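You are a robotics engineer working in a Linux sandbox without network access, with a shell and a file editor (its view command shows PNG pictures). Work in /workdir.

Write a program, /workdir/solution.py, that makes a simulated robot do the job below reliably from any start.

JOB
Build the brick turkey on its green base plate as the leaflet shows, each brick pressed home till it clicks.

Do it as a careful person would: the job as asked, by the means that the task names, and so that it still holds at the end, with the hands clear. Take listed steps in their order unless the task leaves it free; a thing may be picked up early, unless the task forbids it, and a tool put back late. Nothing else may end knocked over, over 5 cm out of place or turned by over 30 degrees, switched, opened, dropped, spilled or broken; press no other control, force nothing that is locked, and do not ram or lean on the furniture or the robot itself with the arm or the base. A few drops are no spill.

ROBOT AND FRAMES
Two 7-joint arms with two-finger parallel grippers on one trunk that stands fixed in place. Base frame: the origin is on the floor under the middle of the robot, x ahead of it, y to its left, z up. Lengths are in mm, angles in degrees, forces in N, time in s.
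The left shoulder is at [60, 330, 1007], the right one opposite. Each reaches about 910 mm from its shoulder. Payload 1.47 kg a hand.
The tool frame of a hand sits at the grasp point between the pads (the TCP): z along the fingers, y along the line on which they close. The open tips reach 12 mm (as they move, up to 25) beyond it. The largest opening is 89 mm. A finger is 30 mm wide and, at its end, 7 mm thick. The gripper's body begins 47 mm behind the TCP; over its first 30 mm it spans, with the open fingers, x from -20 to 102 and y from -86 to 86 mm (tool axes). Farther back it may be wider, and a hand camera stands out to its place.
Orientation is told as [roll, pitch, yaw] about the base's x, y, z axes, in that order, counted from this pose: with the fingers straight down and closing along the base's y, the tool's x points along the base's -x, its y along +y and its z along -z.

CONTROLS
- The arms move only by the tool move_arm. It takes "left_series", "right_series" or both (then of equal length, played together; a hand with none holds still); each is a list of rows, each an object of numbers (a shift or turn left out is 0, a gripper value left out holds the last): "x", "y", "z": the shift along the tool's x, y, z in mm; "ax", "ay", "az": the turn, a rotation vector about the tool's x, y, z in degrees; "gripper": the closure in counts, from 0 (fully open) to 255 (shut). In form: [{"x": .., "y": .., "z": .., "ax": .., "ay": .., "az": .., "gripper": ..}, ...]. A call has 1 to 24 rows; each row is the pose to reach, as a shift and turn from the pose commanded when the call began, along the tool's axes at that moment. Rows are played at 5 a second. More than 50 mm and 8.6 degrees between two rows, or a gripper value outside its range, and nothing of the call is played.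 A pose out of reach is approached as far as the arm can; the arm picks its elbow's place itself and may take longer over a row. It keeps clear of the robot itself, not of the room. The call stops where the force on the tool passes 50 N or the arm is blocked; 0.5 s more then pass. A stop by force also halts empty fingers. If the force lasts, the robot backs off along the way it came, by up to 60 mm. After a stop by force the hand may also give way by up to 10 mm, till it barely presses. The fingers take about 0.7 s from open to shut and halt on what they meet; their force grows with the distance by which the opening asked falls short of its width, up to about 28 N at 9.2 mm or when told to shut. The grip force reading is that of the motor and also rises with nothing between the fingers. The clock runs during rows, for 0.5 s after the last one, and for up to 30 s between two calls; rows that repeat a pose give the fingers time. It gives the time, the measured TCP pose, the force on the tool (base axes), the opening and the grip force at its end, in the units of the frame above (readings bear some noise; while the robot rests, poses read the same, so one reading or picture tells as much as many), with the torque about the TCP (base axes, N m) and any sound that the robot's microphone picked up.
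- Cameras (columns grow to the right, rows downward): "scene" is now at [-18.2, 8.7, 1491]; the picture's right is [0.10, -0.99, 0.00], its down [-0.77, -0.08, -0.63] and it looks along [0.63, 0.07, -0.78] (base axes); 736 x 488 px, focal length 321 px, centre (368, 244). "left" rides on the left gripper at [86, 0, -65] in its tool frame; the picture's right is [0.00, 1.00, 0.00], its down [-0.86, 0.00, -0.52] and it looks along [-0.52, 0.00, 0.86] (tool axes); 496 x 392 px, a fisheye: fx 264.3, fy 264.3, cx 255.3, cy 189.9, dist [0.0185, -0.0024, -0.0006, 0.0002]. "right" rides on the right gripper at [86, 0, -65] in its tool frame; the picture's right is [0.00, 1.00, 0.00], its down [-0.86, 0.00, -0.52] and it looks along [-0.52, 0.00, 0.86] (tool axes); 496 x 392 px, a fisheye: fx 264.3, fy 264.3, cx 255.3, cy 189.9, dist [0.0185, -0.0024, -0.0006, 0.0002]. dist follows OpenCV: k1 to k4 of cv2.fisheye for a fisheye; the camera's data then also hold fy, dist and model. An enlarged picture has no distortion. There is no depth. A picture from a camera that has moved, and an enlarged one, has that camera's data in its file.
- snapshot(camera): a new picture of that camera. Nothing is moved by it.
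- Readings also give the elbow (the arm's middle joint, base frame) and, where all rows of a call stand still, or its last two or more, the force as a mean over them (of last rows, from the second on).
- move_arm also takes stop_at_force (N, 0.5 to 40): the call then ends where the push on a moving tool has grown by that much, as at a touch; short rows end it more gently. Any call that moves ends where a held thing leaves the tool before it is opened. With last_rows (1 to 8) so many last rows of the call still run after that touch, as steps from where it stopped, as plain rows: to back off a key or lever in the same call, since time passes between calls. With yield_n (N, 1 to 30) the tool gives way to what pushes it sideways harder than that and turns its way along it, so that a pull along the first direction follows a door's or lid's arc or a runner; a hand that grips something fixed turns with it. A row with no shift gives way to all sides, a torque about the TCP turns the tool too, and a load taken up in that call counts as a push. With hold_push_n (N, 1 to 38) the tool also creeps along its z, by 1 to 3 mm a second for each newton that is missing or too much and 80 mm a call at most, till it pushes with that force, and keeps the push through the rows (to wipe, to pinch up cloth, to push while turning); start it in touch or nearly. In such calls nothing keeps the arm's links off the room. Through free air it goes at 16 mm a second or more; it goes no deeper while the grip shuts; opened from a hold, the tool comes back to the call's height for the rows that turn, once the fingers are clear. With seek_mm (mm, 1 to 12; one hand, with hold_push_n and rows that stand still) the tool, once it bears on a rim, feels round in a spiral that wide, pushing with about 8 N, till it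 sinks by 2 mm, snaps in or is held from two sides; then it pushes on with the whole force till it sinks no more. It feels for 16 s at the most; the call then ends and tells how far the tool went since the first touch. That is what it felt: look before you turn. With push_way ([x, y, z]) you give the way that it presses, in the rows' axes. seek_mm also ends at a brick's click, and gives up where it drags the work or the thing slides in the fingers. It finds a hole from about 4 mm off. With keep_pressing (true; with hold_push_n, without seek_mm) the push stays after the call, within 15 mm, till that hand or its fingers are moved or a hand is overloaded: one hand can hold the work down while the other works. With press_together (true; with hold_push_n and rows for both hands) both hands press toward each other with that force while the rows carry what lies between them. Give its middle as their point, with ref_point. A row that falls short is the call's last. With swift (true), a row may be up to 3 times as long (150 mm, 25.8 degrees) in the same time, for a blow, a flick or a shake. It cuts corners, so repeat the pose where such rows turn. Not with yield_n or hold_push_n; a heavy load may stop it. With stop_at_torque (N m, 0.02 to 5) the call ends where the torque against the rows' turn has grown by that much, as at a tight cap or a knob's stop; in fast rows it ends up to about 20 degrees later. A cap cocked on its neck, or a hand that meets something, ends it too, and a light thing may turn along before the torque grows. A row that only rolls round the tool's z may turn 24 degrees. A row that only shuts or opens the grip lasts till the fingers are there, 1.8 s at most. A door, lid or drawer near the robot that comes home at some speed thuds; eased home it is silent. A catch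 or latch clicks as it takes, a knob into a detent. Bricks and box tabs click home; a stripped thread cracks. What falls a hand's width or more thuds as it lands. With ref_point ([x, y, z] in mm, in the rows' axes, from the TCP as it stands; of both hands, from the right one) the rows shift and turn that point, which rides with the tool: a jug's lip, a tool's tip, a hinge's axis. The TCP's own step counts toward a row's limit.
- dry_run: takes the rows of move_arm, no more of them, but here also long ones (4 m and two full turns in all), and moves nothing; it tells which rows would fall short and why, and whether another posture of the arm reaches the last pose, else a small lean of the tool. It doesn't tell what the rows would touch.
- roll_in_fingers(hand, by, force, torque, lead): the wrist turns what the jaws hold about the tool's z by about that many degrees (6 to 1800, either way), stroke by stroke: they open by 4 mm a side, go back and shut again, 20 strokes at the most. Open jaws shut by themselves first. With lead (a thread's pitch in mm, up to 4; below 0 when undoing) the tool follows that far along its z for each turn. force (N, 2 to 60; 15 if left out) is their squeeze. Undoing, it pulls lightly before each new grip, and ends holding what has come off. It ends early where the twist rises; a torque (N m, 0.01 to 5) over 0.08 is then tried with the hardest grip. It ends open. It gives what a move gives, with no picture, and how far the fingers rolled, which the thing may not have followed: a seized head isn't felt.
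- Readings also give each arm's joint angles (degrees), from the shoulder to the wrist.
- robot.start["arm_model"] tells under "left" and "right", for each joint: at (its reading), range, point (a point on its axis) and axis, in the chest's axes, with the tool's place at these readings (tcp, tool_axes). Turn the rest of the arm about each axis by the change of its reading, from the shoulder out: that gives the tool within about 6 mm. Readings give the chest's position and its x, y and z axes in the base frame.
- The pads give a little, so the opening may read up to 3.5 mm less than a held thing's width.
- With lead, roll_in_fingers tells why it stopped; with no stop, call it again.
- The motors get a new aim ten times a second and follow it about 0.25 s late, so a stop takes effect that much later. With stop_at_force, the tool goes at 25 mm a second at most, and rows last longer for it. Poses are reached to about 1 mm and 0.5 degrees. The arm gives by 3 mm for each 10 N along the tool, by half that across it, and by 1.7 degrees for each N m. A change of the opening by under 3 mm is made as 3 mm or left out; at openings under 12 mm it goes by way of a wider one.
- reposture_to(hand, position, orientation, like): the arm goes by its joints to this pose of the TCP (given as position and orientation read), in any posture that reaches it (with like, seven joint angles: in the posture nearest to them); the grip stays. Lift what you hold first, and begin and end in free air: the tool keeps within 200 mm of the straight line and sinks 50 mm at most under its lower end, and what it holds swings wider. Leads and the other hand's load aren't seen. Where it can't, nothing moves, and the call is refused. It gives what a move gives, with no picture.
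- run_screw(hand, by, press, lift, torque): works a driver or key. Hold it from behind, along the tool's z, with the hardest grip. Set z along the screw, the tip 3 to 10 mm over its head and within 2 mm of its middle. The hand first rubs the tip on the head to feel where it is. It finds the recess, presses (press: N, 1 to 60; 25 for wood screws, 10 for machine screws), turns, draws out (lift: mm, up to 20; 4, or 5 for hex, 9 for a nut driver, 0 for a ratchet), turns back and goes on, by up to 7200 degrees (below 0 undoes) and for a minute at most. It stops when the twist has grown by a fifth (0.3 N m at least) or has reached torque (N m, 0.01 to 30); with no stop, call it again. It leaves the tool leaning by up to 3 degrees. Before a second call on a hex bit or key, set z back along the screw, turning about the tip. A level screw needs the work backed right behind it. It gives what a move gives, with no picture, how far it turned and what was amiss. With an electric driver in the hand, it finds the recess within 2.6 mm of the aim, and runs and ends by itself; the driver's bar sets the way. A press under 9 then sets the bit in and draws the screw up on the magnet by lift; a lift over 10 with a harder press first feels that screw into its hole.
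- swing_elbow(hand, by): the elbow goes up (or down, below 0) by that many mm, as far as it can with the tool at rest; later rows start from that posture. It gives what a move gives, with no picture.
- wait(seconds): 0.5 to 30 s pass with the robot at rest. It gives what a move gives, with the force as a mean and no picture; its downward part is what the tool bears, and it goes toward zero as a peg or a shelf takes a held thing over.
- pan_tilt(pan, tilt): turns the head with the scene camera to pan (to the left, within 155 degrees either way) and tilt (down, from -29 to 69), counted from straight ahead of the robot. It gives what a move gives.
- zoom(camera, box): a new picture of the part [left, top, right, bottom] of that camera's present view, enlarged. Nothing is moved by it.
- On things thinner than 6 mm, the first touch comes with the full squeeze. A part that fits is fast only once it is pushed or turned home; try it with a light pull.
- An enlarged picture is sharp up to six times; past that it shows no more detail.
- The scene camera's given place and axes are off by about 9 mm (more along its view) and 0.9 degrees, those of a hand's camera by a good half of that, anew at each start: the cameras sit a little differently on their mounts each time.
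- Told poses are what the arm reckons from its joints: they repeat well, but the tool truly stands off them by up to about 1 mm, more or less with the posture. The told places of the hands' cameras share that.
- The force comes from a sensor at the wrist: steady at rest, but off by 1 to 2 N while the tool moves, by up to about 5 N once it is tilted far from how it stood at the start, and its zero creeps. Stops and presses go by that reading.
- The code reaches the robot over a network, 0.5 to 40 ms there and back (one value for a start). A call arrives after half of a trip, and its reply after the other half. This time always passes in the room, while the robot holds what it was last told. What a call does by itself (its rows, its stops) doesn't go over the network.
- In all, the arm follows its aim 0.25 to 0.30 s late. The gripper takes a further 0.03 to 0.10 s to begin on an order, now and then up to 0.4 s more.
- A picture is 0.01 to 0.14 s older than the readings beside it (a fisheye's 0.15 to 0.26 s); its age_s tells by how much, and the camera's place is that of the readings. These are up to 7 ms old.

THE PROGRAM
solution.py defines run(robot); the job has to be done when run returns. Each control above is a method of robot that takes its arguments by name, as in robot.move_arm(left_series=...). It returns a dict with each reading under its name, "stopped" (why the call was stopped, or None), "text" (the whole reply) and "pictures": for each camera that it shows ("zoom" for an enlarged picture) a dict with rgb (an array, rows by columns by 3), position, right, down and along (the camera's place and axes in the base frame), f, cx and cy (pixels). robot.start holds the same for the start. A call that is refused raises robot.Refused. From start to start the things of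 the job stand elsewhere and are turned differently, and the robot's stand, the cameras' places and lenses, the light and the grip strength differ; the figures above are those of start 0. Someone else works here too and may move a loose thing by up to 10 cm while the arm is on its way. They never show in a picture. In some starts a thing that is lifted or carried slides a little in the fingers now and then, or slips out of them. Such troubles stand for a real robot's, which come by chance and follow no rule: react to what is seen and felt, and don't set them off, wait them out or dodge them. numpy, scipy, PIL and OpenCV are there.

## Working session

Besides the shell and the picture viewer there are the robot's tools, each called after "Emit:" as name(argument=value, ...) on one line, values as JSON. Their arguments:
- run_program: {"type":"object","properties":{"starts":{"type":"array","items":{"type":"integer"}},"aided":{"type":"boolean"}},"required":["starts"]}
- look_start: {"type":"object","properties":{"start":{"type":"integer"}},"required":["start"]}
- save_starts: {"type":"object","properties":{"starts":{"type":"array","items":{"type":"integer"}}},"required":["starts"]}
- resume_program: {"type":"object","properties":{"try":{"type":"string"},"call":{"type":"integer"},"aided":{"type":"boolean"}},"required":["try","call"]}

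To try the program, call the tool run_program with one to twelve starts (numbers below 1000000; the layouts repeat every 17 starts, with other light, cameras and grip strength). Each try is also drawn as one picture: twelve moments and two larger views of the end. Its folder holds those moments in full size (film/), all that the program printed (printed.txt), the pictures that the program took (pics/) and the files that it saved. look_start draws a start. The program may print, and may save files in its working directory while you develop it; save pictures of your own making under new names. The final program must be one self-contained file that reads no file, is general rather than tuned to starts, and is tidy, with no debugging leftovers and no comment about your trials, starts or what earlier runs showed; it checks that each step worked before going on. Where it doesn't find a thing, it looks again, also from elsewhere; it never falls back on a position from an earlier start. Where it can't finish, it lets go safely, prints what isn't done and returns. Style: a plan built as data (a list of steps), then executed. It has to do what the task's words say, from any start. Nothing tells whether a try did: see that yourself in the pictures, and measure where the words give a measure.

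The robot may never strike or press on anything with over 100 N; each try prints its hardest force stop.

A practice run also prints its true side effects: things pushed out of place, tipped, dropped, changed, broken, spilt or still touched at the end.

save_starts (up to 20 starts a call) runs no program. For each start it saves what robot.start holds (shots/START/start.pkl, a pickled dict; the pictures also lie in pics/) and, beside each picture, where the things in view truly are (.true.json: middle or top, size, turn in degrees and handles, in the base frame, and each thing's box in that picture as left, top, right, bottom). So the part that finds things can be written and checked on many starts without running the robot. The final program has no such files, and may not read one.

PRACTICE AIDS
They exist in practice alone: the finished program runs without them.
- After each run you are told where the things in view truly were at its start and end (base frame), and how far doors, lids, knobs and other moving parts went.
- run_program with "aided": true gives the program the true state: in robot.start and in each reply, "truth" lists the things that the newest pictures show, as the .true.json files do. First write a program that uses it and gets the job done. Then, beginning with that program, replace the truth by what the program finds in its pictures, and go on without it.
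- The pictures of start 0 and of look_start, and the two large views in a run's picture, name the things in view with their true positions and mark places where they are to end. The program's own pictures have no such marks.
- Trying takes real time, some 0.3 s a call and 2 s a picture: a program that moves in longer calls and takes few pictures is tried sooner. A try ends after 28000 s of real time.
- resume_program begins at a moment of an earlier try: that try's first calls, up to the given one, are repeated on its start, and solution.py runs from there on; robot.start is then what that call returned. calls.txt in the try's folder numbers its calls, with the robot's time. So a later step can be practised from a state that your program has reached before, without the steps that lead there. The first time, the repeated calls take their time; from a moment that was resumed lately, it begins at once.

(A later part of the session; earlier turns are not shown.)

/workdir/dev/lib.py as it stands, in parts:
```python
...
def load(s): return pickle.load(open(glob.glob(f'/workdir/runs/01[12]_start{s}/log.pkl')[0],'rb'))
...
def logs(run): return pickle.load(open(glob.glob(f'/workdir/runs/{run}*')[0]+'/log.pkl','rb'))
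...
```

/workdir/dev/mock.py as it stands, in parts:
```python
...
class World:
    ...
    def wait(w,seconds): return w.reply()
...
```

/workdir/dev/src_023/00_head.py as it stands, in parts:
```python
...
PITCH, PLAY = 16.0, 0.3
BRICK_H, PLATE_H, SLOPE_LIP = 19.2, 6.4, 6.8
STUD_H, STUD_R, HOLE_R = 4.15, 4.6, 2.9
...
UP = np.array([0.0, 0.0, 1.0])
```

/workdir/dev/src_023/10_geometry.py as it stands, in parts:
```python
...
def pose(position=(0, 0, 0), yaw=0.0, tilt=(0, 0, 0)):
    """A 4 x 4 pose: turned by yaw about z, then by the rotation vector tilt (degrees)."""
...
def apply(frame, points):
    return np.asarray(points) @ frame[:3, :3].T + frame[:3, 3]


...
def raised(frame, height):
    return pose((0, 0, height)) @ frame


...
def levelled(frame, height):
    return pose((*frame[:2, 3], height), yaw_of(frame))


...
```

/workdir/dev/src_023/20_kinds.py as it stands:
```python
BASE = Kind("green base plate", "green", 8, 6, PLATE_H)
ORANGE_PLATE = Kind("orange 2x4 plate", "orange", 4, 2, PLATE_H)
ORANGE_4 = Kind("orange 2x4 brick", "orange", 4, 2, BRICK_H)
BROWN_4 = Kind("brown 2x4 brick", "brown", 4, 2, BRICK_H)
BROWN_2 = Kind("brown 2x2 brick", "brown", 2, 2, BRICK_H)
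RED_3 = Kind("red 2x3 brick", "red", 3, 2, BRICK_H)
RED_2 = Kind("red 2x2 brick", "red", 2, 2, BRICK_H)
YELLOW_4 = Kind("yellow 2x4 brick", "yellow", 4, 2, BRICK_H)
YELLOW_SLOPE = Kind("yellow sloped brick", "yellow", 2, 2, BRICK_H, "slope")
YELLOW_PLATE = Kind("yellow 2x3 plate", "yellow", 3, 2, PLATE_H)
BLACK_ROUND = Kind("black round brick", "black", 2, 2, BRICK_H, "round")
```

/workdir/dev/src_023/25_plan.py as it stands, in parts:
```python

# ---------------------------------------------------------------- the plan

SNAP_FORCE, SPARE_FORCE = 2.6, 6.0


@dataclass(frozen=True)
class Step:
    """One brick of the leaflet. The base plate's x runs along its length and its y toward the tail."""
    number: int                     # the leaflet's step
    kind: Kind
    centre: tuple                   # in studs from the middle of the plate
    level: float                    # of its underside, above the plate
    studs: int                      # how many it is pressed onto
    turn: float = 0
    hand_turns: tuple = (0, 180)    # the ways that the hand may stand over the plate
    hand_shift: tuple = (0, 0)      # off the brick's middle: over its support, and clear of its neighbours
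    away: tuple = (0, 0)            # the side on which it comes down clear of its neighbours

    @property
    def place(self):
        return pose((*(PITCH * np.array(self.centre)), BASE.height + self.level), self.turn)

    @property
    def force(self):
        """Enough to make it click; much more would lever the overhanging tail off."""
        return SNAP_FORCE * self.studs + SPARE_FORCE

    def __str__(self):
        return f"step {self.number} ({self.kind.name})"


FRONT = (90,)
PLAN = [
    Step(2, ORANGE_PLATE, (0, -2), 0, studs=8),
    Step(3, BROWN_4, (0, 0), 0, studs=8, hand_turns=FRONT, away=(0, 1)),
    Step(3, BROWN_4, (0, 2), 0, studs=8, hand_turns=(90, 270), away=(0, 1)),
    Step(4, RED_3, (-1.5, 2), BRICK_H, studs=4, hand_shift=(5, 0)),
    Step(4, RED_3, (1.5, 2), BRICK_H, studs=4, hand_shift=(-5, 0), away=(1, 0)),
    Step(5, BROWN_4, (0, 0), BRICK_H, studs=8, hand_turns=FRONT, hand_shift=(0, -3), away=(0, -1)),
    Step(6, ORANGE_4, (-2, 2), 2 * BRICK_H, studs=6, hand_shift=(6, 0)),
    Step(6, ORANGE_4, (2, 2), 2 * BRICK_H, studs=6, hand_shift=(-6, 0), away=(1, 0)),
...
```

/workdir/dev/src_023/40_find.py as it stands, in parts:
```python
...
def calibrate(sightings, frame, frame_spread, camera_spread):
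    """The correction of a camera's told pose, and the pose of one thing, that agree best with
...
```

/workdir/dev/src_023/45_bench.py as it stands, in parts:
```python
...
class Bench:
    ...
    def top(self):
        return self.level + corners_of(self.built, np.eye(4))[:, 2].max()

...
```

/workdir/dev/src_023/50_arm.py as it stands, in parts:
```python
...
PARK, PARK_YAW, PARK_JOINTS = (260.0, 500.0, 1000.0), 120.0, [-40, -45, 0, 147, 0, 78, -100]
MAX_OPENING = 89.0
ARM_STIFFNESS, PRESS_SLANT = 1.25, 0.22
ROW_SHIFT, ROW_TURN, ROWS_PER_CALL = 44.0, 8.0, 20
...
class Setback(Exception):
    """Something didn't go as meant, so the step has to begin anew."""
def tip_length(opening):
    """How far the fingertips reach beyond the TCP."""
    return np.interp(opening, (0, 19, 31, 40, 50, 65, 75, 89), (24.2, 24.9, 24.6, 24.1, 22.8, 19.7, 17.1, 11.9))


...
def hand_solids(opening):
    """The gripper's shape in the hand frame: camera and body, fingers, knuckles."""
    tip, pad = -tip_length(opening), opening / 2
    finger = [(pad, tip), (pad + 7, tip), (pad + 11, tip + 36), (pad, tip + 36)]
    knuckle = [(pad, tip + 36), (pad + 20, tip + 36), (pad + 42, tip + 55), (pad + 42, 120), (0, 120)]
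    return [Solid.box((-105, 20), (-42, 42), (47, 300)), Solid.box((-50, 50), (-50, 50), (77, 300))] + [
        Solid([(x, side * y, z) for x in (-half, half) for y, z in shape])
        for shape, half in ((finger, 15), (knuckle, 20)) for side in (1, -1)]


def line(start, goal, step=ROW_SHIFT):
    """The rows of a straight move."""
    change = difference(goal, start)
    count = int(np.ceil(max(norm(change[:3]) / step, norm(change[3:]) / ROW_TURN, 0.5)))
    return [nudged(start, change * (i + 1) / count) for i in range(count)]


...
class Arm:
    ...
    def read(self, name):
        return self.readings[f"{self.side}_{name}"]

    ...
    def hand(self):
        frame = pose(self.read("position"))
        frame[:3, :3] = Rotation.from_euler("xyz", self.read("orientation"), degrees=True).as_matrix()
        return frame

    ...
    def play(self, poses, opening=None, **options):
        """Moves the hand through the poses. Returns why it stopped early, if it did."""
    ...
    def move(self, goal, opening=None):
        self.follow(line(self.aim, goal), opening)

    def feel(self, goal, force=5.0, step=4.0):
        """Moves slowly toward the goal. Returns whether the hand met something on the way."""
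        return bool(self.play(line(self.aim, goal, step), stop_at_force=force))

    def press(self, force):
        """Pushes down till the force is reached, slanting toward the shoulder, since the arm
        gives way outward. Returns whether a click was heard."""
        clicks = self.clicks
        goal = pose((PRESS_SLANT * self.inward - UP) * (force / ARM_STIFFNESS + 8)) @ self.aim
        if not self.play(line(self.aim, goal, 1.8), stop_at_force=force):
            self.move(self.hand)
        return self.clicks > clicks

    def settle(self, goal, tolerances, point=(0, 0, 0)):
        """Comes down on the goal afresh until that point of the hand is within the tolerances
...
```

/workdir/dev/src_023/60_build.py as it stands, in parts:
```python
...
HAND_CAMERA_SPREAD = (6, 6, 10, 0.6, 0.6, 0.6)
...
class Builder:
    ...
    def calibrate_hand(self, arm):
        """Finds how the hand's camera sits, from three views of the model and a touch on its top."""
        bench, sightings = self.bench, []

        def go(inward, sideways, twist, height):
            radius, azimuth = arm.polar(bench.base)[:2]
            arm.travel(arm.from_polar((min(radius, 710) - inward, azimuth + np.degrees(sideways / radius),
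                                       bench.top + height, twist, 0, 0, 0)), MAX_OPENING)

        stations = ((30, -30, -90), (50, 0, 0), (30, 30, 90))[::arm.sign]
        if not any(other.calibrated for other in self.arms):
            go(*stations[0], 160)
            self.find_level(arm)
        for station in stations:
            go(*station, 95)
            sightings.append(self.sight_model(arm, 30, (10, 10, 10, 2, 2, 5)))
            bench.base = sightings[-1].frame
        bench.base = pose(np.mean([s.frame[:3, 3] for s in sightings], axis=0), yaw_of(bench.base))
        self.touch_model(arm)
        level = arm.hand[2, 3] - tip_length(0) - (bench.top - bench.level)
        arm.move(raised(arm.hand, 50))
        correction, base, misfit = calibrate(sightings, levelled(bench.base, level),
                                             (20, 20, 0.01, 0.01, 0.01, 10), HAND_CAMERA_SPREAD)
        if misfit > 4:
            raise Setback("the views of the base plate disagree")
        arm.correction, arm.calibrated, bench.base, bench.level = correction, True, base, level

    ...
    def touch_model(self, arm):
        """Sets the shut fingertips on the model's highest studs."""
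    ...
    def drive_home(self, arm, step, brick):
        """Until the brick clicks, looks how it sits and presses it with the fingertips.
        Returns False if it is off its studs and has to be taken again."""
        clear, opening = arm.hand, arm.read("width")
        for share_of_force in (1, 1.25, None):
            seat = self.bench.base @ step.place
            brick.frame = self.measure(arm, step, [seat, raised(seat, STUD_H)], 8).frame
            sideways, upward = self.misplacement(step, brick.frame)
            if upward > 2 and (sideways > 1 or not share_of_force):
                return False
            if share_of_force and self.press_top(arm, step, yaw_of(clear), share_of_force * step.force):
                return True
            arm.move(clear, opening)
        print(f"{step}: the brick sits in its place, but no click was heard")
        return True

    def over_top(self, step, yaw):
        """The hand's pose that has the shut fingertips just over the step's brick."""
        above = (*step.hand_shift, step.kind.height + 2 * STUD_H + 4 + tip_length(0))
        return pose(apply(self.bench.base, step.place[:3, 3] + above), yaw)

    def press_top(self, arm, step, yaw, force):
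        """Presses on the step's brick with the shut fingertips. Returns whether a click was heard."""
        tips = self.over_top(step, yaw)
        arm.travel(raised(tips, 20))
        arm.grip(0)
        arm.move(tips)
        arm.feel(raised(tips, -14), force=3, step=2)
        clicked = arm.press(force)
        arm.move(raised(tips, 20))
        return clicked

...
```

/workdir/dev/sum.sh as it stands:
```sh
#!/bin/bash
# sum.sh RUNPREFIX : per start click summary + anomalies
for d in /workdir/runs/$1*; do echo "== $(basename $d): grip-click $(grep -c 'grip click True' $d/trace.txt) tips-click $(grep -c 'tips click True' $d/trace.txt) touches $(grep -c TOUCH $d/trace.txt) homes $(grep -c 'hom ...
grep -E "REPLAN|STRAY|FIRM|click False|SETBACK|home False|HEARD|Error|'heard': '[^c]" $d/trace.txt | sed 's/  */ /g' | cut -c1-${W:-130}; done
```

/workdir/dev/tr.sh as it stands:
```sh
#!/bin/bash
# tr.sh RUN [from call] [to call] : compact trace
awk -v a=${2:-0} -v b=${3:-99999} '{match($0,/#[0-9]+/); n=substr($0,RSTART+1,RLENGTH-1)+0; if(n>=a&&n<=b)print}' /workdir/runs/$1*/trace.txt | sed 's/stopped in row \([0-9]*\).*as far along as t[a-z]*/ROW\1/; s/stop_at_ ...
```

```bash
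cd /workdir; dev/sum.sh 023; W=190 dev/tr.sh 023_start18 0 68 | grep -v "loose [^b]" | cut -c1-190
```

```text
== 023_start18: grip-click 0 tips-click 0 touches 0 homes 0 setdowns 0
[90 #50] SETBACK in pick the brown 2x4 brick isn't where it was
[125 #66] SETBACK in pick the fingers met something beside the brown 2x4 brick
[161 #83] SETBACK in pick the fingers met something beside the brown 2x4 brick
[197 #100] SETBACK in pick the fingers met something beside the brown 2x4 brick
[234 #117] SETBACK in pick the fingers met something beside the brown 2x4 brick
== 023_start19: grip-click 13 tips-click 2 touches 15 homes 15 setdowns 0
[101 #62] PRESSED step 2 (orange 2x4 plate) grip click False [-0.67 -0.48 2.71 -0.6 0.32 0.09]
[478 #315] PRESSED step 10 (brown 2x2 brick) grip click False [ 0.23 -0.06 -0.11 0.13 0.1 -0.08]
[492 #328] SETBACK in pick the black round brick isn't where it was
== 023_start20: grip-click 13 tips-click 2 touches 17 homes 15 setdowns 0
[115 #64] PRESSED step 2 (orange 2x4 plate) grip click False [-0.4 0.74 3.17 -0.59 -0.11 -0.01]
[128 #73] PRESSED step 2 (orange 2x4 plate) tips click False 
[193 #117] PRESSED step 3 (brown 2x4 brick) grip click False [-0.1 -0.69 0.86 -0.54 -0.19 0.11]
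== 023_start21: grip-click 12 tips-click 2 touches 16 homes 15 setdowns 2
[159 #92] PRESSED step 2 (orange 2x4 plate) grip click False [-0.24 0.13 2.62 0.1 0.4 -0.07]
[464 #293] PRESSED step 7 (yellow sloped brick) grip click False [ 0.2 -0.34 3.55 0.02 0.31 -0.1 ]
[474 #302] PRESSED step 7 (yellow sloped brick) tips click False 
[484 #311] PRESSED step 7 (yellow sloped brick) tips click False 
[572 #371] PRESSED step 10 (brown 2x2 brick) grip click False [ 0.22 -0.32 -0.25 0.13 0.59 -0.06]
== 023_start26: grip-click 13 tips-click 2 touches 15 homes 15 setdowns 0
[85 #50] PRESSED step 2 (orange 2x4 plate) grip click False [ 0.65 -0.63 2.91 -0.21 -0.1 -0.27]
[97 #59] PRESSED step 2 (orange 2x4 plate) tips click False 
[296 #183] PRESSED step 6 (orange 2x4 brick) grip click False [-0.48 0.48 -0.03 -0.24 -0.38 0.19]
== 023_start29: grip-click 12 tips-click 3 touches 16 homes 15 setdowns 4
[71 #38] STRAY [686.98 -88.95] ['brown 2x4 brick'] last ('black round brick', '[622.2 75.9 748. ] yaw 88.9 tilt [-0.3 -0.4]')
[76 #41] STRAY [686.98 -88.95] ['brown 2x4 brick'] last ('black round brick', '[622.2 75.9 748. ] yaw 88.9 tilt [-0.3 -0.4]')
[84 #45] STRAY [686.98 -88.95] ['brown 2x4 brick'] last ('black round brick', '[622.2 75.9 748. ] yaw 88.9 tilt [-0.3 -0.4]')
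[89 #48] STRAY [ 494.66 -415.48] ['brown 2x4 brick'] last ('black round brick', '[622.2 75.9 748. ] yaw 88.9 tilt [-0.3 -0.4]')
[107 #51] STRAY [ 664.66 -415.48] ['brown 2x4 brick'] last ('black round brick', '[622.2 75.9 748. ] yaw 88.9 tilt [-0.3 -0.4]')
[110 #54] STRAY [ 834.66 -415.48] ['brown 2x4 brick'] last ('black round brick', '[622.2 75.9 748. ] yaw 88.9 tilt [-0.3 -0.4]')
[114 #57] STRAY [ 494.66 -245.48] ['brown 2x4 brick'] last ('brown 2x4 brick', '[ 494.9 -241.6 745.5] yaw 108.9 tilt [ 0.5 -12.4]'
[171 #91] PRESSED step 2 (orange 2x4 plate) grip click False [ 0.78 -0.47 3.25 0.08 -0.23 -0.32]
[542 #324] PRESSED step 8 (red 2x2 brick) grip click False [ 0.41 -0.37 3.2 -0.08 -0.09 -0.09]
[546 #328] home False [26.4, 39.3, 10.1, 78.1, -7.0, 63.2, -10.5]
[569 #344] PRESSED step 8 (red 2x2 brick) grip click False [ 0.28 -0.44 -0.64 -0.64 -0.21 0.16]
[634 #391] PRESSED step 10 (brown 2x2 brick) grip click False [-0.32 0.44 2.84 -0.09 -0.11 0.15]
== 023_start30: grip-click 13 tips-click 2 touches 15 homes 15 setdowns 1
[140 #80] PRESSED step 2 (orange 2x4 plate) grip click False [ 0.11 0.46 3.29 0.1 0.1 -0.12]
[232 #143] PRESSED step 4 (red 2x3 brick) grip click False [ 0.72 -0.22 0.06 -0.11 -0.42 -0.22]
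== 023_start33: grip-click 11 tips-click 4 touches 16 homes 15 setdowns 2
[127 #76] PRESSED step 2 (orange 2x4 plate) grip click False [-0.48 0.37 2.92 0.3 0.29 -0.09]
[160 #100] PRESSED step 3 (brown 2x4 brick) grip click False [ 0.25 0.43 -2.98 -0.09 0.39 0.26]
[195 #125] PRESSED step 3 (brown 2x4 brick) grip click False [ 0.81 0.23 -2.64 0.03 0.31 -0.31]
[508 #328] PRESSED step 9 (yellow 2x3 plate) grip click False [ 0.49 -0.53 3.41 0. 0.06 0. ]
[0 #0] empty
[1 #1] move l 1 [401.0, 352.9, 1089.7] [0.0, 0.0, 0.1] F [0.0, -0.1, -0.1] w 88.8 0.1 
[2 #2] move r 1 [485.0, -94.1, 1012.2] [0.0, 0.0, 0.0] F [0.2, 0.1, 0.0] w 88.8 0.0 
[2 #2] survey
[5 #3] move l 15 [260.3, 500.0, 999.4] [0.1, 0.0, 120.0] F [-0.1, -0.1, 0.3] w 88.8 0.1 
[11 #5] move r 16 [259.5, -500.1, 999.9] [-0.1, 0.1, -120.0] F [-0.1, 0.2, 0.4] w 88.8 0.1 
[11 #7] spot green base plate 1 ('0.90 0.92', [0.7, 0.3, -4.1, 0.6, -0.2, 104.1], '[719.2 79.3 745.9] yaw 104.1 tilt [0.4 0.3]')
[11 #10] base [719.2 79.3 745.9] yaw 104.1 tilt [0.4 0.3] level 745.8525820692214
[11 #10] calib
[19 #11] move l 20 [680.9, 64.0, 917.5] [0.1, 0.1, 66.9] F [0.0, -0.2, -0.1] w 88.8 0.0 
[19 #11] level
[20 #13] spot green base plate 1 None
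[20 #13] spot green base plate 1 None
[20 #13] spot green base plate 1 ('0.90 0.90', [2.6, -3.9, 19.0, -0.2, -1.6, 0.3], '[721.8 75.4 744.9] yaw 104.5 tilt [ 0.2 -1.3]')
[20 #13] spot green base plate 1 ('0.90 0.90', [2.6, -3.9, -1.0, -0.2, -1.6, 0.3], '[721.8 75.4 744.9] yaw 104.5 tilt [ 0.2 -1.3]')
[20 #13] spot green base plate 1 ('0.90 0.90', [2.6, -3.9, -21.0, -0.2, -1.6, 0.3], '[721.8 75.4 744.9] yaw 104.5 tilt [ 0.2 -1.3]')
[20 #13] spot green base plate 1 None
[20 #13] spot green base plate 1 None
[25 #14] move l 2 [683.0, 58.7, 850.6] [0.0, 0.1, 66.3] F [-0.1, -0.3, 0.2] w 88.8 0.2 
[26 #16] spot green base plate 1 ('0.94 0.94', [-1.0, 0.1, -0.1, -0.0, 0.1, -0.0], '[720.7 75.4 744.8] yaw 104.5 tilt [ 0.2 -1.2]')
[30 #17] move l 12 [673.8, 92.7, 851.0] [0.1, 0.2, 159.2] F [-0.1, -0.4, 0.1] w 88.8 0.0 
[30 #19] spot green base plate 1 ('0.82 0.77', [-0.6, -0.0, -1.0, 0.9, 1.0, 0.0], '[720.1 75.4 743.8] yaw 104.5 tilt [ 1.1 -0.2]')
[34 #20] move l 12 [701.7, 113.2, 850.7] [0.1, -0.1, -108.5] F [0.0, -0.3, -0.1] w 88.8 0.0 
[35 #22] spot green base plate 1 ('0.83 0.80', [-0.2, -1.0, 0.2, -1.1, 1.3, -0.0], '[719.9 74.5 744. ] yaw 104.4 tilt [-0.1 1.1]')
[35 #22] touch
[38 #23] move l 4 [717.4, 75.8, 808.4] [-0.1, 0.1, -111.3] F [-0.2, -0.3, 0.2] w 0.0 21.7 
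[40 #24] move l 19 {'stop': 3} [717.5, 75.7, 782.9] [-0.1, 0.1, -111.3] F [0.2, -0.4, 0.6] w 0.0 21.9 ROW12 tool got 
[41 #25] move l 2 [716.9, 75.7, 831.7] [-0.2, 0.1, -111.2] F [-0.1, 0.1, -0.4] w 0.0 21.8 
[41 #25] calibrated left [-2.12 3.09 -3.44 0.46 0.68 0.67] [720.3 74.8 748.1] yaw 104.3 tilt [ 0. -0.]
[41 #25] survey
[46 #26] move l 20 [285.5, 502.4, 992.5] [-0.1, -0.1, 126.2] F [-0.2, -0.3, 0.2] w 0.0 22.2 
[47 #27] move l 1 [260.3, 500.4, 999.8] [-0.1, -0.2, 120.0] F [-0.3, 0.0, 0.2] w 0.0 21.8 
[48 #30] spot green base plate 1 ('0.89 0.92', [-1.3, 4.6, -2.1, 0.4, 0.3, -0.2], '[718.9 79.4 746. ] yaw 104.1 tilt [0.4 0.3]')
[48 #34] base [720.3 74.8 748.2] yaw 104.2 tilt [0. 0.] level 748.15
[48 #34] loose brown 2x4 brick [499.7 128.3 748.1] yaw 138.1 tilt [ 0.9 -12. ]
[48 #34] loose brown 2x4 brick [624.5 -25.7 748.7] yaw 92.3 tilt [-0.4 -1.1]
[48 #34] loose brown 2x4 brick [ 614.3 -288.9 747.1] yaw 116.5 tilt [ 9.7 -0.9]
[48 #34] loose brown 2x2 brick [690.7 255.3 748.3] yaw 0.0 tilt [ 0.2 -0.5]
[48 #34] loose black round brick [640.3 263.5 748.4] yaw 42.0 tilt [-0.1 -0.8]
[48 #34] do step 2 (orange 2x4 plate)
[48 #34] relocate
[48 #34] pick
[48 #34] way right brown 2x4 brick [624.5 -25.7 748.7] yaw 92.3 tilt [-0.4 -1.1] cost 237 opening 43.4
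[48 #34] calib
[66 #35] move r 20 [630.3, -74.3, 873.2] [-0.2, 0.1, -64.5] F [-0.1, 0.3, 0.3] w 88.8 0.1 
[68 #36] move r 3 [622.9, 48.5, 853.9] [-0.1, 0.2, -56.1] F [0.1, 0.2, 0.0] w 88.8 0.1 
[69 #38] spot green base plate 1 ('0.81 0.83', [-3.6, 1.6, -1.4, 0.1, 0.3, 0.2], '[716.7 76.4 746.7] yaw 104.5 tilt [0.1 0.3]')
[72 #39] move r 12 [621.8, 16.8, 854.0] [0.0, 0.0, -148.1] F [-0.2, 0.1, 0.5] w 88.8 0.1 
[73 #41] spot green base plate 1 ('0.86 0.91', [4.9, 3.5, 2.2, 0.5, -0.3, 0.1], '[721.6 79.9 748.9] yaw 104.5 tilt [ 0.6 -0. ]')
[77 #42] move r 12 [651.6, 6.2, 854.0] [0.0, 0.0, 119.5] F [0.3, 0.1, 0.1] w 88.8 0.0 
[78 #44] spot green base plate 1 ('0.85 0.88', [3.3, -5.3, -1.2, -0.7, -0.6, -0.0], '[725. 74.6 747.7] yaw 104.5 tilt [-0.1 -0.7]')
[78 #44] touch
[80 #45] move r 4 [660.5, 39.9, 812.7] [-0.2, 0.1, 121.9] F [0.1, 0.6, 0.5] w 0.0 22.9 
[84 #46] move r 19 {'stop': 3} [660.3, 40.1, 771.9] [-0.2, 0.1, 121.9] F [0.0, 0.1, 0.8] w 0.0 23.6 stopped in row 16 
[85 #47] move r 2 [660.9, 40.6, 822.2] [-0.2, 0.2, 121.8] F [0.1, -0.2, 0.3] w 0.0 22.1 
[85 #47] calibrated right [ 2.56 -4.43 10.52 -0.5 0.15 0.32] [720.9 75.3 737.2] yaw 104.3 tilt [ 0. -0.]
[89 #48] move r 19 [624.0, -25.0, 825.3] [1.0, 0.2, -87.6] F [0.2, 0.2, 0.3] w 43.3 0.1 
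[90 #50] spot brown 2x4 brick 1 None
[90 #50] SETBACK in pick the brown 2x4 brick isn't where it was
[90 #50] empty
[91 #51] move r 1 [624.2, -25.1, 825.1] [1.0, 0.2, -87.8] F [0.3, 0.3, 0.1] w 43.3 0.0 
[91 #51] survey
[96 #52] move r 20 [258.6, -499.0, 999.3] [0.1, -0.2, -119.9] F [0.6, 0.4, 0.1] w 43.3 0.1 
[96 #54] spot green base plate 1 ('0.89 0.92', [-0.2, -0.4, 10.5, 0.0, -0.0, -0.1], '[720.6 74.9 747.7] yaw 104.2 tilt [ 0. -0.]')
[96 #57] base [720.6 74.9 747.7] yaw 104.2 tilt [ 0. -0.] level 737.15
[96 #57] loose brown 2x4 brick [507.4 130.1 737.1] yaw 138.1 tilt [ 0.7 -12. ]
[96 #57] loose brown 2x4 brick [ 624. -293.6 735.9] yaw 116.4 tilt [ 9.4 -0.9]
[96 #57] loose brown 2x4 brick [636. -26.1 754.2] yaw -149.9 tilt [ 86.3 156. ]
[96 #57] loose brown 2x2 brick [701.3 258.8 737.3] yaw -0.1 tilt [-0.1 -0.6]
[96 #57] loose black round brick [650.1 267.4 737.3] yaw 42.5 tilt [-0.1 -0.6]
[96 #57] do step 2 (orange 2x4 plate)
[96 #57] relocate
[96 #57] pick
[96 #57] way right brown 2x4 brick [636. -26.1 754.2] yaw -149.9 tilt [ 86.3 156. ] cost 1515 opening 75.4
[117 #58] move r 20 [640.3, -67.5, 820.6] [0.3, -10.4, -175.5] F [0.1, 0.5, 0.0] w 75.2 0.0 
[119 #59] move r 3 [640.8, -25.9, 805.3] [1.2, -10.8, -178.4] F [0.2, 0.8, 0.2] w 75.2 0.0 
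[120 #61] spot brown 2x4 brick 1 ('0.83 0.83', [-13.5, 0.8, 2.1, 0.6, 2.1, 0.7], '[622.5 -25.3 756.3] yaw -36.2 tilt [ 85. -158.]')
[121 #62] move r 1 [626.5, -24.9, 806.8] [0.4, -13.0, -177.2] F [0.0, 0.4, -0.1] w 75.2 0.1 
[122 #64] spot brown 2x4 brick 1 ('0.81 0.81', [-0.2, -0.0, 0.1, 0.1, -0.7, 0.0], '[622.3 -25.3 756.4] yaw -161.4 tilt [101.3 148.5]')
[123 #65] move r 1 [632.4, -25.1, 787.4] [-0.2, -12.4, -177.1] F [0.1, 0.8, 0.8] w 75.2 0.1 
[125 #66] move r 6 {'stop': 5} [627.8, -24.9, 767.8] [-0.1, -12.4, -177.1] F [0.1, -0.2, 1.6] w 75.2 0.2 stopped in row 6 ( 
[125 #66] SETBACK in pick the fingers met something beside the brown 2x4 brick
[125 #66] empty
[126 #67] move r 2 [627.5, -24.6, 818.9] [-0.2, -12.4, -177.1] F [0.0, 0.7, 0.1] w 75.2 0.1 
[126 #67] survey
[130 #68] move r 20 [283.1, -499.0, 991.6] [-0.3, -0.3, -122.8] F [0.1, 0.2, 0.1] w 75.2 0.1 
```

```bash
cd /workdir && W=175 dev/tr.sh 023_start21 290 314 | grep -v spot; echo; W=175 dev/tr.sh 023_start29 322 330 | grep -v spot;  W=175 dev/tr.sh 023_start29 342 354 | grep -v spot
```

```text
[459 #290] move r 2 [509.9, -58.6, 850.2] [-0.1, 0.2, -28.8] F [0.6, 0.2, 0.5] w 31.6 28.5 
[460 #291] move r 2 [510.1, -57.6, 850.2] [-0.1, 0.2, -28.8] F [0.8, 0.3, 0.4] w 31.6 28.3 
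[460 #291] settled [ 0.31 -0.17 6.33 0.02 -0.09 0.1 ]
[462 #292] move r 7 {'stop': 2.5} [510.1, -57.7, 847.5] [-0.1, 0.2, -28.8] F [0.6, 0.1, 0.9] w 31.6 27.8 stopped in row 5 ( 
[462 #292] TOUCH [ 0.27 -0.09 3.63 0.02 -0.09 0.1 ]
[464 #293] move r 13 {'stop': 16.4} [510.1, -57.4, 847.4] [-0.1, -0.2, -29.0] F [0.7, 0.1, 0.9] w 31.6 28.4 stopped in row 8 ( 
[464 #293] PRESSED step 7 (yellow sloped brick) grip click False [ 0.2 -0.34 3.55 0.02 0.31 -0.1 ]
[465 #294] move r 1 [510.1, -57.5, 847.3] [-0.1, -0.2, -29.0] F [0.5, 0.3, 0.4] w 39.6 0.0 
[466 #295] move r 1 [510.3, -57.7, 886.4] [0.0, -0.2, -29.1] F [0.2, -0.2, 0.5] w 39.6 0.1 
[466 #295] drive_home step 7 (yellow sloped brick)
[467 #297] measured [ 0.15 -0.27 4.07 -1.08 2.22 0.29]
[468 #298] move r 1 [510.3, -58.4, 888.4] [-0.1, -0.2, -29.0] F [0.3, 0.3, 0.3] w 39.6 0.1 
[469 #299] move r 1 [510.2, -58.4, 888.2] [-0.1, -0.2, -29.0] F [0.4, 0.4, 0.4] w 0.0 23.1 
[470 #300] move r 1 [511.4, -57.5, 868.3] [-0.1, -0.2, -29.0] F [0.5, 0.3, 0.7] w 0.0 22.5 
[472 #301] move r 8 {'stop': 3} [511.2, -58.0, 862.9] [-0.1, -0.2, -29.0] F [0.6, 0.3, 1.1] w 0.0 23.0 stopped in row 6 ( 
[474 #302] move r 13 {'stop': 16.4} [510.4, -58.3, 860.0] [0.2, -0.3, -29.0] F [-0.3, -0.3, 2.6] w 0.0 22.9 stopped in row 11 
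[474 #302] PRESSED step 7 (yellow sloped brick) tips click False 
[475 #303] move r 1 [510.2, -58.6, 887.3] [0.0, 0.1, -29.0] F [0.3, -0.4, 0.2] w 0.0 22.5 
[476 #304] move r 1 [510.4, -57.4, 886.1] [0.0, 0.1, -29.0] F [0.6, 0.4, 0.6] w 38.9 0.1 
[477 #306] measured [ 0.46 -0.33 0.58 -0.88 -1.99 0.29]
[478 #307] move r 1 [509.4, -58.2, 888.4] [0.0, 0.1, -29.0] F [0.8, 0.2, 0.5] w 38.9 0.1 
[479 #308] move r 1 [509.4, -58.2, 888.3] [0.0, 0.1, -29.2] F [0.5, 0.2, 0.6] w 0.0 23.0 
[480 #309] move r 1 [509.1, -58.4, 867.6] [0.0, 0.1, -29.2] F [0.5, -0.1, 0.4] w 0.0 22.6 
[482 #310] move r 7 {'stop': 3} [510.2, -57.6, 860.2] [0.0, 0.1, -29.3] F [0.5, 0.0, 1.0] w 0.0 23.3 stopped in row 6 ( 
[484 #311] move r 14 {'stop': 20.5} [509.7, -58.1, 860.2] [0.3, -0.3, -29.3] F [0.0, 0.6, 2.4] w 0.0 23.1 stopped in row 9 ( 
[484 #311] PRESSED step 7 (yellow sloped brick) tips click False 
[485 #312] move r 1 [509.3, -59.3, 886.7] [0.0, 0.2, -29.3] F [0.3, -0.2, 0.2] w 0.0 22.4 
[486 #313] move r 1 [510.6, -57.7, 886.2] [-0.2, -0.5, -29.3] F [0.4, 0.2, 0.3] w 38.9 0.2 

[538 #322] move l 2 [592.6, -26.1, 833.2] [0.3, -0.1, 132.0] F [-0.4, 0.5, -0.2] w 31.7 27.7 
[538 #322] settled [-0.28 -0. 6.83 0.12 0.11 -0.09]
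[539 #323] move l 7 {'stop': 2.5} [593.4, -26.0, 829.7] [0.4, -0.1, 132.0] F [-0.1, 0.2, 0.2] w 31.7 27.6 stopped in row 5 ( 
[539 #323] TOUCH [ 0.32 -0.46 3.33 0.12 0.21 -0.09]
[542 #324] move l 13 {'stop': 16.4} [593.2, -25.9, 829.6] [0.1, 0.1, 132.0] F [-0.1, 0.4, -0.4] w 31.7 27.6 stopped in row 10 
[542 #324] PRESSED step 8 (red 2x2 brick) grip click False [ 0.41 -0.37 3.2 -0.08 -0.09 -0.09]
[543 #325] move l 1 [593.3, -26.0, 829.6] [0.1, 0.1, 132.0] F [-0.1, 0.3, -0.4] w 39.6 0.1 
[545 #326] move l 1 [594.0, -25.7, 868.9] [0.1, 0.1, 132.1] F [-0.1, 0.2, -0.2] w 39.6 0.0 
[545 #326] drive_home step 8 (red 2x2 brick)
[546 #328] measured [ 0.09 -1.49 3.97 0.16 -0.02 -0.05]
[546 #328] home False [26.4, 39.3, 10.1, 78.1, -7.0, 63.2, -10.5]
[546 #328] pick
[546 #328] way left red 2x2 brick [589.4 -22.1 797.4] yaw 41.8 tilt [0.1 0.1] cost 102 opening 43.4
[548 #329] move l 1 [592.9, -25.7, 874.7] [-0.2, -0.2, 132.1] F [-0.1, 0.2, -0.1] w 43.7 0.1 
[564 #342] move l 2 [592.2, -25.3, 832.8] [0.0, 0.0, 133.1] F [-0.1, 0.3, -0.3] w 31.7 28.0 
[564 #342] settled [ 0.22 0.13 5.81 -0.05 0. 0.16]
[566 #343] move l 7 {'stop': 2.5} [592.6, -25.2, 829.4] [0.0, 0.0, 133.0] F [0.0, 0.4, -0.3] w 31.7 27.7 stopped in row 5 ( 
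[566 #343] TOUCH [ 0.59 -0.07 2.41 -0.05 0. 0.06]
[569 #344] move l 13 {'stop': 16.4} [592.3, -25.5, 826.4] [-0.2, 0.6, 133.1] F [-0.8, 0.6, 0.9] w 31.7 28.0 stopped in row 12 
[569 #344] PRESSED step 8 (red 2x2 brick) grip click False [ 0.28 -0.44 -0.64 -0.64 -0.21 0.16]
[570 #345] move l 1 [592.7, -25.8, 826.1] [-0.3, 0.3, 133.2] F [-0.1, 0.4, -0.3] w 39.6 0.1 
[572 #346] move l 1 [592.7, -26.3, 865.2] [-0.3, 0.3, 133.2] F [-0.2, 0.3, -0.2] w 39.6 0.0 
[572 #346] drive_home step 8 (red 2x2 brick)
[572 #348] measured [ 0.04 -0.34 0.48 0.26 0.9 0.01]
[574 #349] move l 1 [592.3, -25.9, 869.0] [0.0, 0.0, 133.2] F [0.1, 0.4, 0.1] w 39.6 0.0 
[576 #350] move l 1 [592.1, -26.1, 869.2] [0.0, 0.0, 133.2] F [-0.1, 0.3, -0.1] w 0.0 23.0 
[577 #351] move l 1 [591.9, -25.3, 848.9] [0.0, -0.1, 133.2] F [-0.1, 0.4, -0.2] w 0.0 22.6 
[578 #352] move l 7 {'stop': 3} [592.0, -25.6, 841.3] [0.0, -0.1, 133.2] F [0.0, 0.3, 0.4] w 0.0 23.2 stopped in row 6 ( 
[581 #353] move l 13 {'stop': 16.4} [592.0, -25.6, 840.8] [0.0, 0.2, 133.1] F [-0.9, 0.3, 0.9] w 0.0 21.6 stopped in row 10 {'heard': 'click'}
[581 #353] PRESSED step 8 (red 2x2 brick) tips click True 
[582 #354] move l 1 [592.8, -25.3, 868.6] [-0.1, -0.1, 133.2] F [0.1, 0.3, 0.0] w 0.0 22.8 
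[582 #354] home True [26.6, 39.3, 10.1, 78.1, -7.2, 63.4, -9.1]
[582 #354] do step 9 (yellow 2x3 plate)
[582 #354] pick
[582 #354] way left yellow 2x3 plate [553.2 272.4 747.9] yaw 89.2 tilt [0.1 0. ] cost 143 opening 43.4
```

```bash
cd /workdir && W=175 dev/tr.sh 023_start26 49 68 | grep -v spot;  echo; W=175 dev/tr.sh 023_start19 314 324 | grep -v spot; grep -h "heard" runs/023*/trace.txt | grep -o "'heard': '[^']*'" | sort | uniq -c
```

```text
[82 #49] move l 7 {'stop': 2.5} [626.6, -16.0, 783.7] [0.1, -0.2, 53.1] F [0.0, -0.2, 0.2] w 31.5 24.1 stopped in row 5 ( 
[82 #49] TOUCH [ 0.25 -0.29 3.3 0.09 -0.1 -0.27]
[85 #50] move l 17 {'stop': 26.8} [627.0, -15.8, 783.3] [-0.2, -0.2, 53.1] F [-0.7, 0.2, 1.0] w 31.5 23.5 stopped in row 14 
[85 #50] PRESSED step 2 (orange 2x4 plate) grip click False [ 0.65 -0.63 2.91 -0.21 -0.1 -0.27]
[87 #51] move l 1 [627.1, -15.8, 783.3] [-0.2, -0.2, 53.1] F [-0.3, -0.1, -0.1] w 38.8 0.2 
[88 #52] move l 1 [627.8, -15.4, 823.9] [-0.3, -0.2, 53.1] F [-0.2, -0.3, 0.0] w 38.8 0.0 
[88 #52] drive_home step 2 (orange 2x4 plate)
[89 #54] measured [ 0.01 0.04 3.08 -0.03 -0.12 0.04]
[90 #55] move l 1 [628.2, -16.4, 817.2] [0.1, 0.1, 53.1] F [-0.2, -0.1, -0.1] w 38.8 0.1 
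[91 #56] move l 1 [628.7, -16.0, 816.7] [0.1, 0.1, 53.1] F [-0.2, -0.1, -0.3] w 0.0 19.5 
[92 #57] move l 1 [627.2, -16.1, 796.2] [0.2, 0.1, 53.1] F [-0.2, -0.2, -0.6] w 0.0 19.9 
[94 #58] move l 7 {'stop': 3} [627.6, -15.7, 792.3] [0.1, 0.1, 53.1] F [-0.4, 0.0, 0.6] w 0.0 19.8 stopped in row 5 ( 
[97 #59] move l 17 {'stop': 26.8} [629.7, -17.4, 790.0] [-1.7, 0.0, 53.1] F [0.0, -0.1, 0.4] w 0.0 19.8 stopped in row 17 
[97 #59] PRESSED step 2 (orange 2x4 plate) tips click False 
[98 #60] move l 1 [627.8, -16.2, 816.1] [-0.3, -0.1, 53.1] F [-0.2, -0.2, -0.1] w 0.0 19.8 
[100 #61] move l 1 [627.9, -15.3, 823.2] [-0.3, -0.1, 53.1] F [-0.2, -0.2, -0.4] w 38.8 0.0 
[101 #63] measured [ 0.03 0.15 1.25 4.93 -0.11 0.02]
[102 #64] move l 1 [628.3, -16.4, 816.8] [-0.3, -0.1, 53.1] F [0.0, 0.1, 0.2] w 38.8 0.1 
[103 #65] move l 1 [628.2, -16.5, 816.7] [-0.3, -0.1, 53.1] F [-0.1, -0.2, 0.0] w 0.0 19.5 
[104 #66] move l 1 [628.8, -16.0, 797.3] [-0.1, -0.1, 53.1] F [0.4, 0.2, 0.3] w 0.0 19.4 
[105 #67] move l 8 {'stop': 3} [628.0, -16.4, 791.0] [0.0, 0.0, 53.1] F [-0.1, -0.2, 0.4] w 0.0 19.2 stopped in row 5 ( 
[109 #68] move l 20 {'stop': 33.5} [627.8, -16.5, 789.3] [-0.5, -0.2, 53.1] F [-0.7, 0.3, 1.9] w 0.0 19.6 stopped in row 17 {'heard': 'click'}
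[109 #68] PRESSED step 2 (orange 2x4 plate) tips click True 

[475 #314] move l 7 {'stop': 2.5} [595.5, -3.3, 853.8] [0.1, 0.0, -125.8] F [1.0, 0.3, 0.4] w 31.6 27.6 stopped in row 5 ( 
[475 #314] TOUCH [-0.33 -0.02 2.78 0.03 0.1 -0.08]
[478 #315] move l 13 {'stop': 16.4} [595.1, -2.9, 850.9] [0.1, -0.1, -125.8] F [0.3, 1.5, 0.3] w 31.6 28.4 stopped in row 12 
[478 #315] PRESSED step 10 (brown 2x2 brick) grip click False [ 0.23 -0.06 -0.11 0.13 0.1 -0.08]
[479 #316] move l 1 [595.1, -2.9, 850.9] [0.1, -0.1, -125.8] F [0.6, 1.1, 0.2] w 39.6 0.2 
[480 #317] move l 1 [594.4, -2.9, 890.0] [0.1, -0.1, -125.7] F [0.6, 1.1, -0.5] w 39.6 0.1 
[480 #317] drive_home step 10 (brown 2x2 brick)
[481 #319] measured [-0.19 -0.42 0.46 -0.58 0.48 0.07]
[482 #320] move l 1 [593.5, -3.8, 893.8] [0.1, -0.1, -125.8] F [0.1, 0.5, 0.5] w 39.6 0.1 
[483 #321] move l 1 [593.5, -4.0, 894.2] [0.1, -0.1, -125.8] F [1.1, 0.7, 0.2] w 0.0 22.6 
[484 #322] move l 1 [594.0, -3.6, 874.3] [0.1, -0.1, -125.8] F [0.8, 0.8, 0.1] w 0.0 22.6 
[486 #323] move l 8 {'stop': 3} [594.0, -3.5, 866.2] [0.1, -0.1, -125.8] F [0.7, 1.2, 1.2] w 0.0 22.4 stopped in row 6 ( 
[488 #324] move l 13 {'stop': 16.4} [594.0, -3.5, 866.0] [0.4, 0.0, -125.8] F [0.4, 0.7, 0.7] w 0.0 22.6 stopped in row 10 {'heard': 'click'}
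[488 #324] PRESSED step 10 (brown 2x2 brick) tips click True 
    104 'heard': 'click'
```

```bash
cd /workdir && python3 - <<'EOF'
def sub(path, old, new, count=1):
    s=open(path).read(); assert old in s, (path, old[:60]); open(path,'w').write(s.replace(old,new,count))
open('src/25_plan.py','w').write('''

# ---------------------------------------------------------------- the plan

@dataclass(frozen=True)
class Step:
    """One brick of the leaflet. The base plate's x runs along its length and its y toward the tail."""
    number: int                     # the leaflet's step
    kind: Kind
    centre: tuple                   # in studs from the middle of the plate
    level: float                    # of its underside, above the plate
    turn: float = 0
    hand_turns: tuple = (0, 180)    # the ways that the hand may stand over the plate
    hand_shift: tuple = (0, 0)      # off the brick's middle: over its support, and clear of its neighbours
    away: tuple = (0, 0)            # the side on which it comes down clear of its neighbours
    force: float = 28.0             # less on the tips of the tail, which would be levered off

    @property
    def place(self):
        return pose((*(PITCH * np.array(self.centre)), BASE.height + self.level), self.turn)

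    def __str__(self):
        return f"step {self.number} ({self.kind.name})"


FRONT = (90,)
PLAN = [
    Step(2, ORANGE_PLATE, (0, -2), 0),
    Step(3, BROWN_4, (0, 0), 0, hand_turns=FRONT, away=(0, 1)),
    Step(3, BROWN_4, (0, 2), 0, hand_turns=(90, 270), away=(0, 1)),
    Step(4, RED_3, (-1.5, 2), BRICK_H, hand_shift=(5, 0)),
    Step(4, RED_3, (1.5, 2), BRICK_H, hand_shift=(-5, 0), away=(1, 0)),
    Step(5, BROWN_4, (0, 0), BRICK_H, hand_turns=FRONT, hand_shift=(0, -3), away=(0, -1)),
    Step(6, ORANGE_4, (-2, 2), 2 * BRICK_H, hand_shift=(6, 0)),
    Step(6, ORANGE_4, (2, 2), 2 * BRICK_H, hand_shift=(-6, 0), away=(1, 0)),
    Step(7, YELLOW_4, (0, 2), 3 * BRICK_H),
    Step(7, YELLOW_SLOPE, (-3, 2), 3 * BRICK_H, turn=180, hand_shift=(-2, 0), away=(-1, 0), force=19),
    Step(7, YELLOW_SLOPE, (3, 2), 3 * BRICK_H, hand_shift=(2, 0), away=(1, 0), force=19),
    Step(8, RED_2, (0, 0), 2 * BRICK_H, hand_turns=FRONT, hand_shift=(0, -5), away=(0, -1)),
    Step(9, YELLOW_PLATE, (0, -0.5), 3 * BRICK_H, turn=90, hand_turns=FRONT, hand_shift=(0, 6), away=(0, -1)),
    Step(10, BROWN_2, (0, 0), 3 * BRICK_H + PLATE_H, hand_turns=FRONT, hand_shift=(0, -3), away=(0, -1)),
    Step(11, BLACK_ROUND, (0, 0), 4 * BRICK_H + PLATE_H, hand_turns=FRONT),
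]
''')
A='src/50_arm.py'; P='src/60_build.py'
sub(A,'''        clicks = self.clicks
        goal = pose((PRESS_SLANT * self.inward - UP) * (force / ARM_STIFFNESS + 8)) @ self.aim
        if not self.play(line(self.aim, goal, 1.8), stop_at_force=force):
''','''        clicks, way = self.clicks, (PRESS_SLANT * self.inward - UP) * (force / ARM_STIFFNESS + 8)
        if not self.play([pose(way * (i + 1) / ROWS_PER_CALL) @ self.aim for i in range(ROWS_PER_CALL)],
                         stop_at_force=force):
''')
sub(P,'''        """The hand's pose that has the shut fingertips just over the step's brick."""
        above = (*step.hand_shift, step.kind.height + 2 * STUD_H + 4 + tip_length(0))
        return pose(apply(self.bench.base, step.place[:3, 3] + above), yaw)
''','''        """The hand's pose that has the shut fingertips just over the step's brick. A slope is pressed
        on its ridge, with their edge, since a press on its studs leaves it cocked."""
        height = step.kind.height + 2 * STUD_H + 4 + tip_length(0)
        if step.kind.form == "slope":
            return pose(apply(self.bench.base @ step.place, (FINGER_WIDTH / 2 - 1.7, 0, height)), yaw)
        return pose(apply(self.bench.base, step.place[:3, 3] + (*step.hand_shift, height)), yaw)
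''')
sub(P,"        arm.move(tips)\n        arm.feel(raised(tips, -14), force=3, step=2)","        arm.move(tips)\n        arm.settle(tips, (0.7, 2))\n        arm.feel(raised(tips, -18), force=3, step=2)")
sub(P,"(1, 1.25, None)","(1, 1.15, 1.15, None)")
sub(A,"MAX_OPENING = 89.0\n","MAX_OPENING, FINGER_WIDTH = 89.0, 30.0\n")
sub(A,"((finger, 15), (knuckle, 20))","((finger, FINGER_WIDTH / 2), (knuckle, 20))")
# calibration: only the first hand touches
sub(P,'''        """Finds how the hand's camera sits, from three views of the model and a touch on its top."""
        bench, sightings = self.bench, []
''','''        """Finds how the hand's camera sits, from three views of the model. The first hand also feels
        how high the model stands."""
        bench, sightings, first = self.bench, [], not any(other.calibrated for other in self.arms)
''')
sub(P,"        if not any(other.calibrated for other in self.arms):\n            go(","        if first:\n            go(")
sub(P,'''        self.touch_model(arm)
        level = arm.hand[2, 3] - tip_length(0) - (bench.top - bench.level)
        arm.move(raised(arm.hand, 50))
        correction, base, misfit = calibrate(sightings, levelled(bench.base, level),
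                                             (20, 20, 0.01, 0.01, 0.01, 10), HAND_CAMERA_SPREAD)
''','''        if first:
            self.touch_model(arm)
            level = arm.hand[2, 3] - tip_length(0) - (bench.top - bench.level)
            arm.move(raised(arm.hand, 50))
            if abs(level - bench.base[2, 3]) > 9:
                raise Setback("the base plate isn't as high as it looks")
            bench.level = level
        correction, base, misfit = calibrate(sightings, levelled(bench.base, bench.level),
                                             (20, 20, 0.01, 0.01, 0.01, 10), HAND_CAMERA_SPREAD)
''')
sub(P,"arm.correction, arm.calibrated, bench.base, bench.level = correction, True, base, level","arm.correction, arm.calibrated, bench.base = correction, True, base")
EOF
grep -h "calibrated" runs/02[013]*/trace.txt | sed 's/  */ /g' | awk '{print $4,$5,$6,$7,$8,$9,$10,$11,$12,$13,$14}' | cut -c1-75 | paste - - ; python3 - <<'EOF'
import json,glob,numpy as np
for s in range(17):
    j=json.load(open(glob.glob(f'/workdir/shots/{s}/pics/*scene*.true.json')[0]))['things'][0]; c=np.array(j['centre'][:2])
    print(s,[round(np.linalg.norm(c-[60,y])) for y in (330,-330)],end='; ')
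EOF
cat > dev/mkresume.py <<'EOF'
# mkresume.py RUN CALL 'code' -> dev/x_resume.py ; code runs with b (Builder), arm, step
from lib import *
L=logs(sys.argv[1]); n=int(sys.argv[2]); last=[l for l in L if l['n']<=n+2][-1]
corr={l['side']:l['corr'].tolist() for l in L}
open('/workdir/dev/x_resume.py','w').write(f'''

def _run(robot):
    robot.start.update(robot.wait(seconds=0.5))
    robot.start['pictures']={{c: robot.snapshot(camera=c)['pictures'][c] for c in ('scene','left','right')}}
    b=Builder(robot); bench=b.bench; corr={corr}
    for a in b.arms:
        if a.side in corr: a.correction,a.calibrated=np.array(corr[a.side]),True
        a.parked=a.side!={last['side']!r}
    arm=[a for a in b.arms if not a.parked][0]
    bench.base=np.array({last['base'].tolist()}); bench.level=bench.base[2,3]
    bench.built+=[(s.kind,s.place) for s in PLAN[:{last['nbuilt']-1}]]; b.todo=PLAN[{last['nbuilt']-1}:]; step=b.todo[0] if b.todo else None
    bench.mat=np.array([[450,-400],[730,-400],[730,400],[450,400]],np.float32); STATE.update(step=step,b=b)
'''+''.join('    '+l+'\n' for l in sys.argv[3].split('\n')))
EOF
cd dev && python3 mkresume.py 023_start21 295 "print(b.drive_home(arm,step,Brick(step.kind,np.eye(4))))" && ./build.sh dev/x_log.py dev/x_resume.py
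```

```text
right [-1.2 -0.21 13.44 -0.58 0.3 -0.17] [555.5 -26.3 748.2] yaw	left [ 1.61 1.49 -2.4 -0.14 -0.27 0.31] [556.2 -25.2 748.7]
left [ 5.93 3.75 -0.11 0.09 -0.12 0.12] [625. 136.1 748.5]	left [ -2.45 -2.73 -12.38 0.19 -0.19 0.42] [729.7 87.9 748.3]
right [-9.09 -1.4 0.06 -0.3 -0.1 -0.33] [599.7 -29.9 748.2] yaw	left [-4.66 1.65 2.46 0.53 0.31 -0.76] [599.5 -28.4 748.1] yaw
right [-1.24 -4.73 0.16 0.04 0.02 -0.48] [627.9 -99.8 747.9] yaw	left [ 3.39 0.41 -4.37 0.25 0.14 0.43] [668.3 95.6 748.4]
right [ 0.18 -4.02 -1.45 -0.31 0.05 -0.06] [666.9 94.4 747.9]	left [-3.63 -1.57 1.94 0.55 0.29 -0.14] [668.4 33.6 747.9] yaw
right [ 0.68 1.2 2.12 0.06 0. -0.11] [602.4 1.1 748.2]	right [-1.69 -0.26 13.27 -0.6 0.42 -0.4 ] [555.5 -25.8 748.3]
left [ 1.72 1.3 -2.63 -0.24 -0.23 0.23] [556.5 -25. 748.9]	left [ -2.52 -2.69 -12.54 0.21 -0.2 0.5 ] [729.7 87.8
right [ 6.05 -1.69 16.07 -0.4 -0.15 -0.03] [629.1 3.1 748.6]	left [ 3.54 0.72 -4.28 0.28 0.13 0.39] [668.2 95.6 748.5]
right [-0.25 -3.68 -1.43 -0.24 0.12 -0.06] [588.3 33.9 748.1] yaw	left [-2.12 3.09 -3.44 0.46 0.68 0.67] [720.3 74.8 748.1] yaw
right [ 2.56 -4.43 10.52 -0.5 0.15 0.32] [720.9 75.3 737.2]	right [-2.29 4.56 1.76 0.28 0.25 0.51] [633.2 -3.3 747.2] yaw
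left [-1.75 -2.51 -0.77 -0.14 -0.53 0.02] [592.3 -4.9 748. ]	right [ 0.28 2.06 -2.71 -0.09 0.42 0.45] [599.8 -30.3 748.2]
left [-1.19 -2.78 -4.74 0.26 -0.09 0.09] [599.8 -29.5 748.3] yaw	right [-0.73 -4.39 -3.17 0.2 -0.35 -0.37] [ 628.7 -100.4 748.5]
left [ 2.45 -4.85 2.95 0.35 -0.14 -0.05] [570.2 -55.3 748.	left [ 8.14 -1.23 8.82 0.51 -0.3 -0.01] [600.4 3.2 747.8]
right [ 1.38 -5.66 9.12 -0.41 0.3 -0.19] [601.8 4.1 748.5]	right [-2.3 -1.25 -3.72 -0.42 -0.31 -0.41] [687. -88.9 747.8] yaw
left [ 5.22 1.62 -2.52 0.23 -0.42 0.11] [590. -21.8 748.6]	right [ 1.03 0.21 -3.74 -0.34 -0.42 0.35] [658.7 -84.7 748.
left [ 0.27 3.19 3.83 0.04 0.19 -0.19] [567.8 -53.6 748.2]	left [-3.79 -2.08 -9.2 -0.24 0.18 -0.66] [635.8 108.9 746.8] yaw
right [-3.26 -1.29 -6.85 0.17 0.36 -0.53] [563.3 64.5 748.1] yaw	
0 [678, 709]; 1 [708, 775]; 2 [664, 660]; 3 [648, 617]; 4 [713, 614]; 5 [588, 539]; 6 [542, 492]; 7 [606, 599]; 8 [651, 741]; 9 [632, 636]; 10 [609, 581]; 11 [596, 732]; 12 [754, 672]; 13 [729, 647]; 14 [581, 667]; 15 [711, 789]; 16 [617, 725]; 1662 solution.py
```

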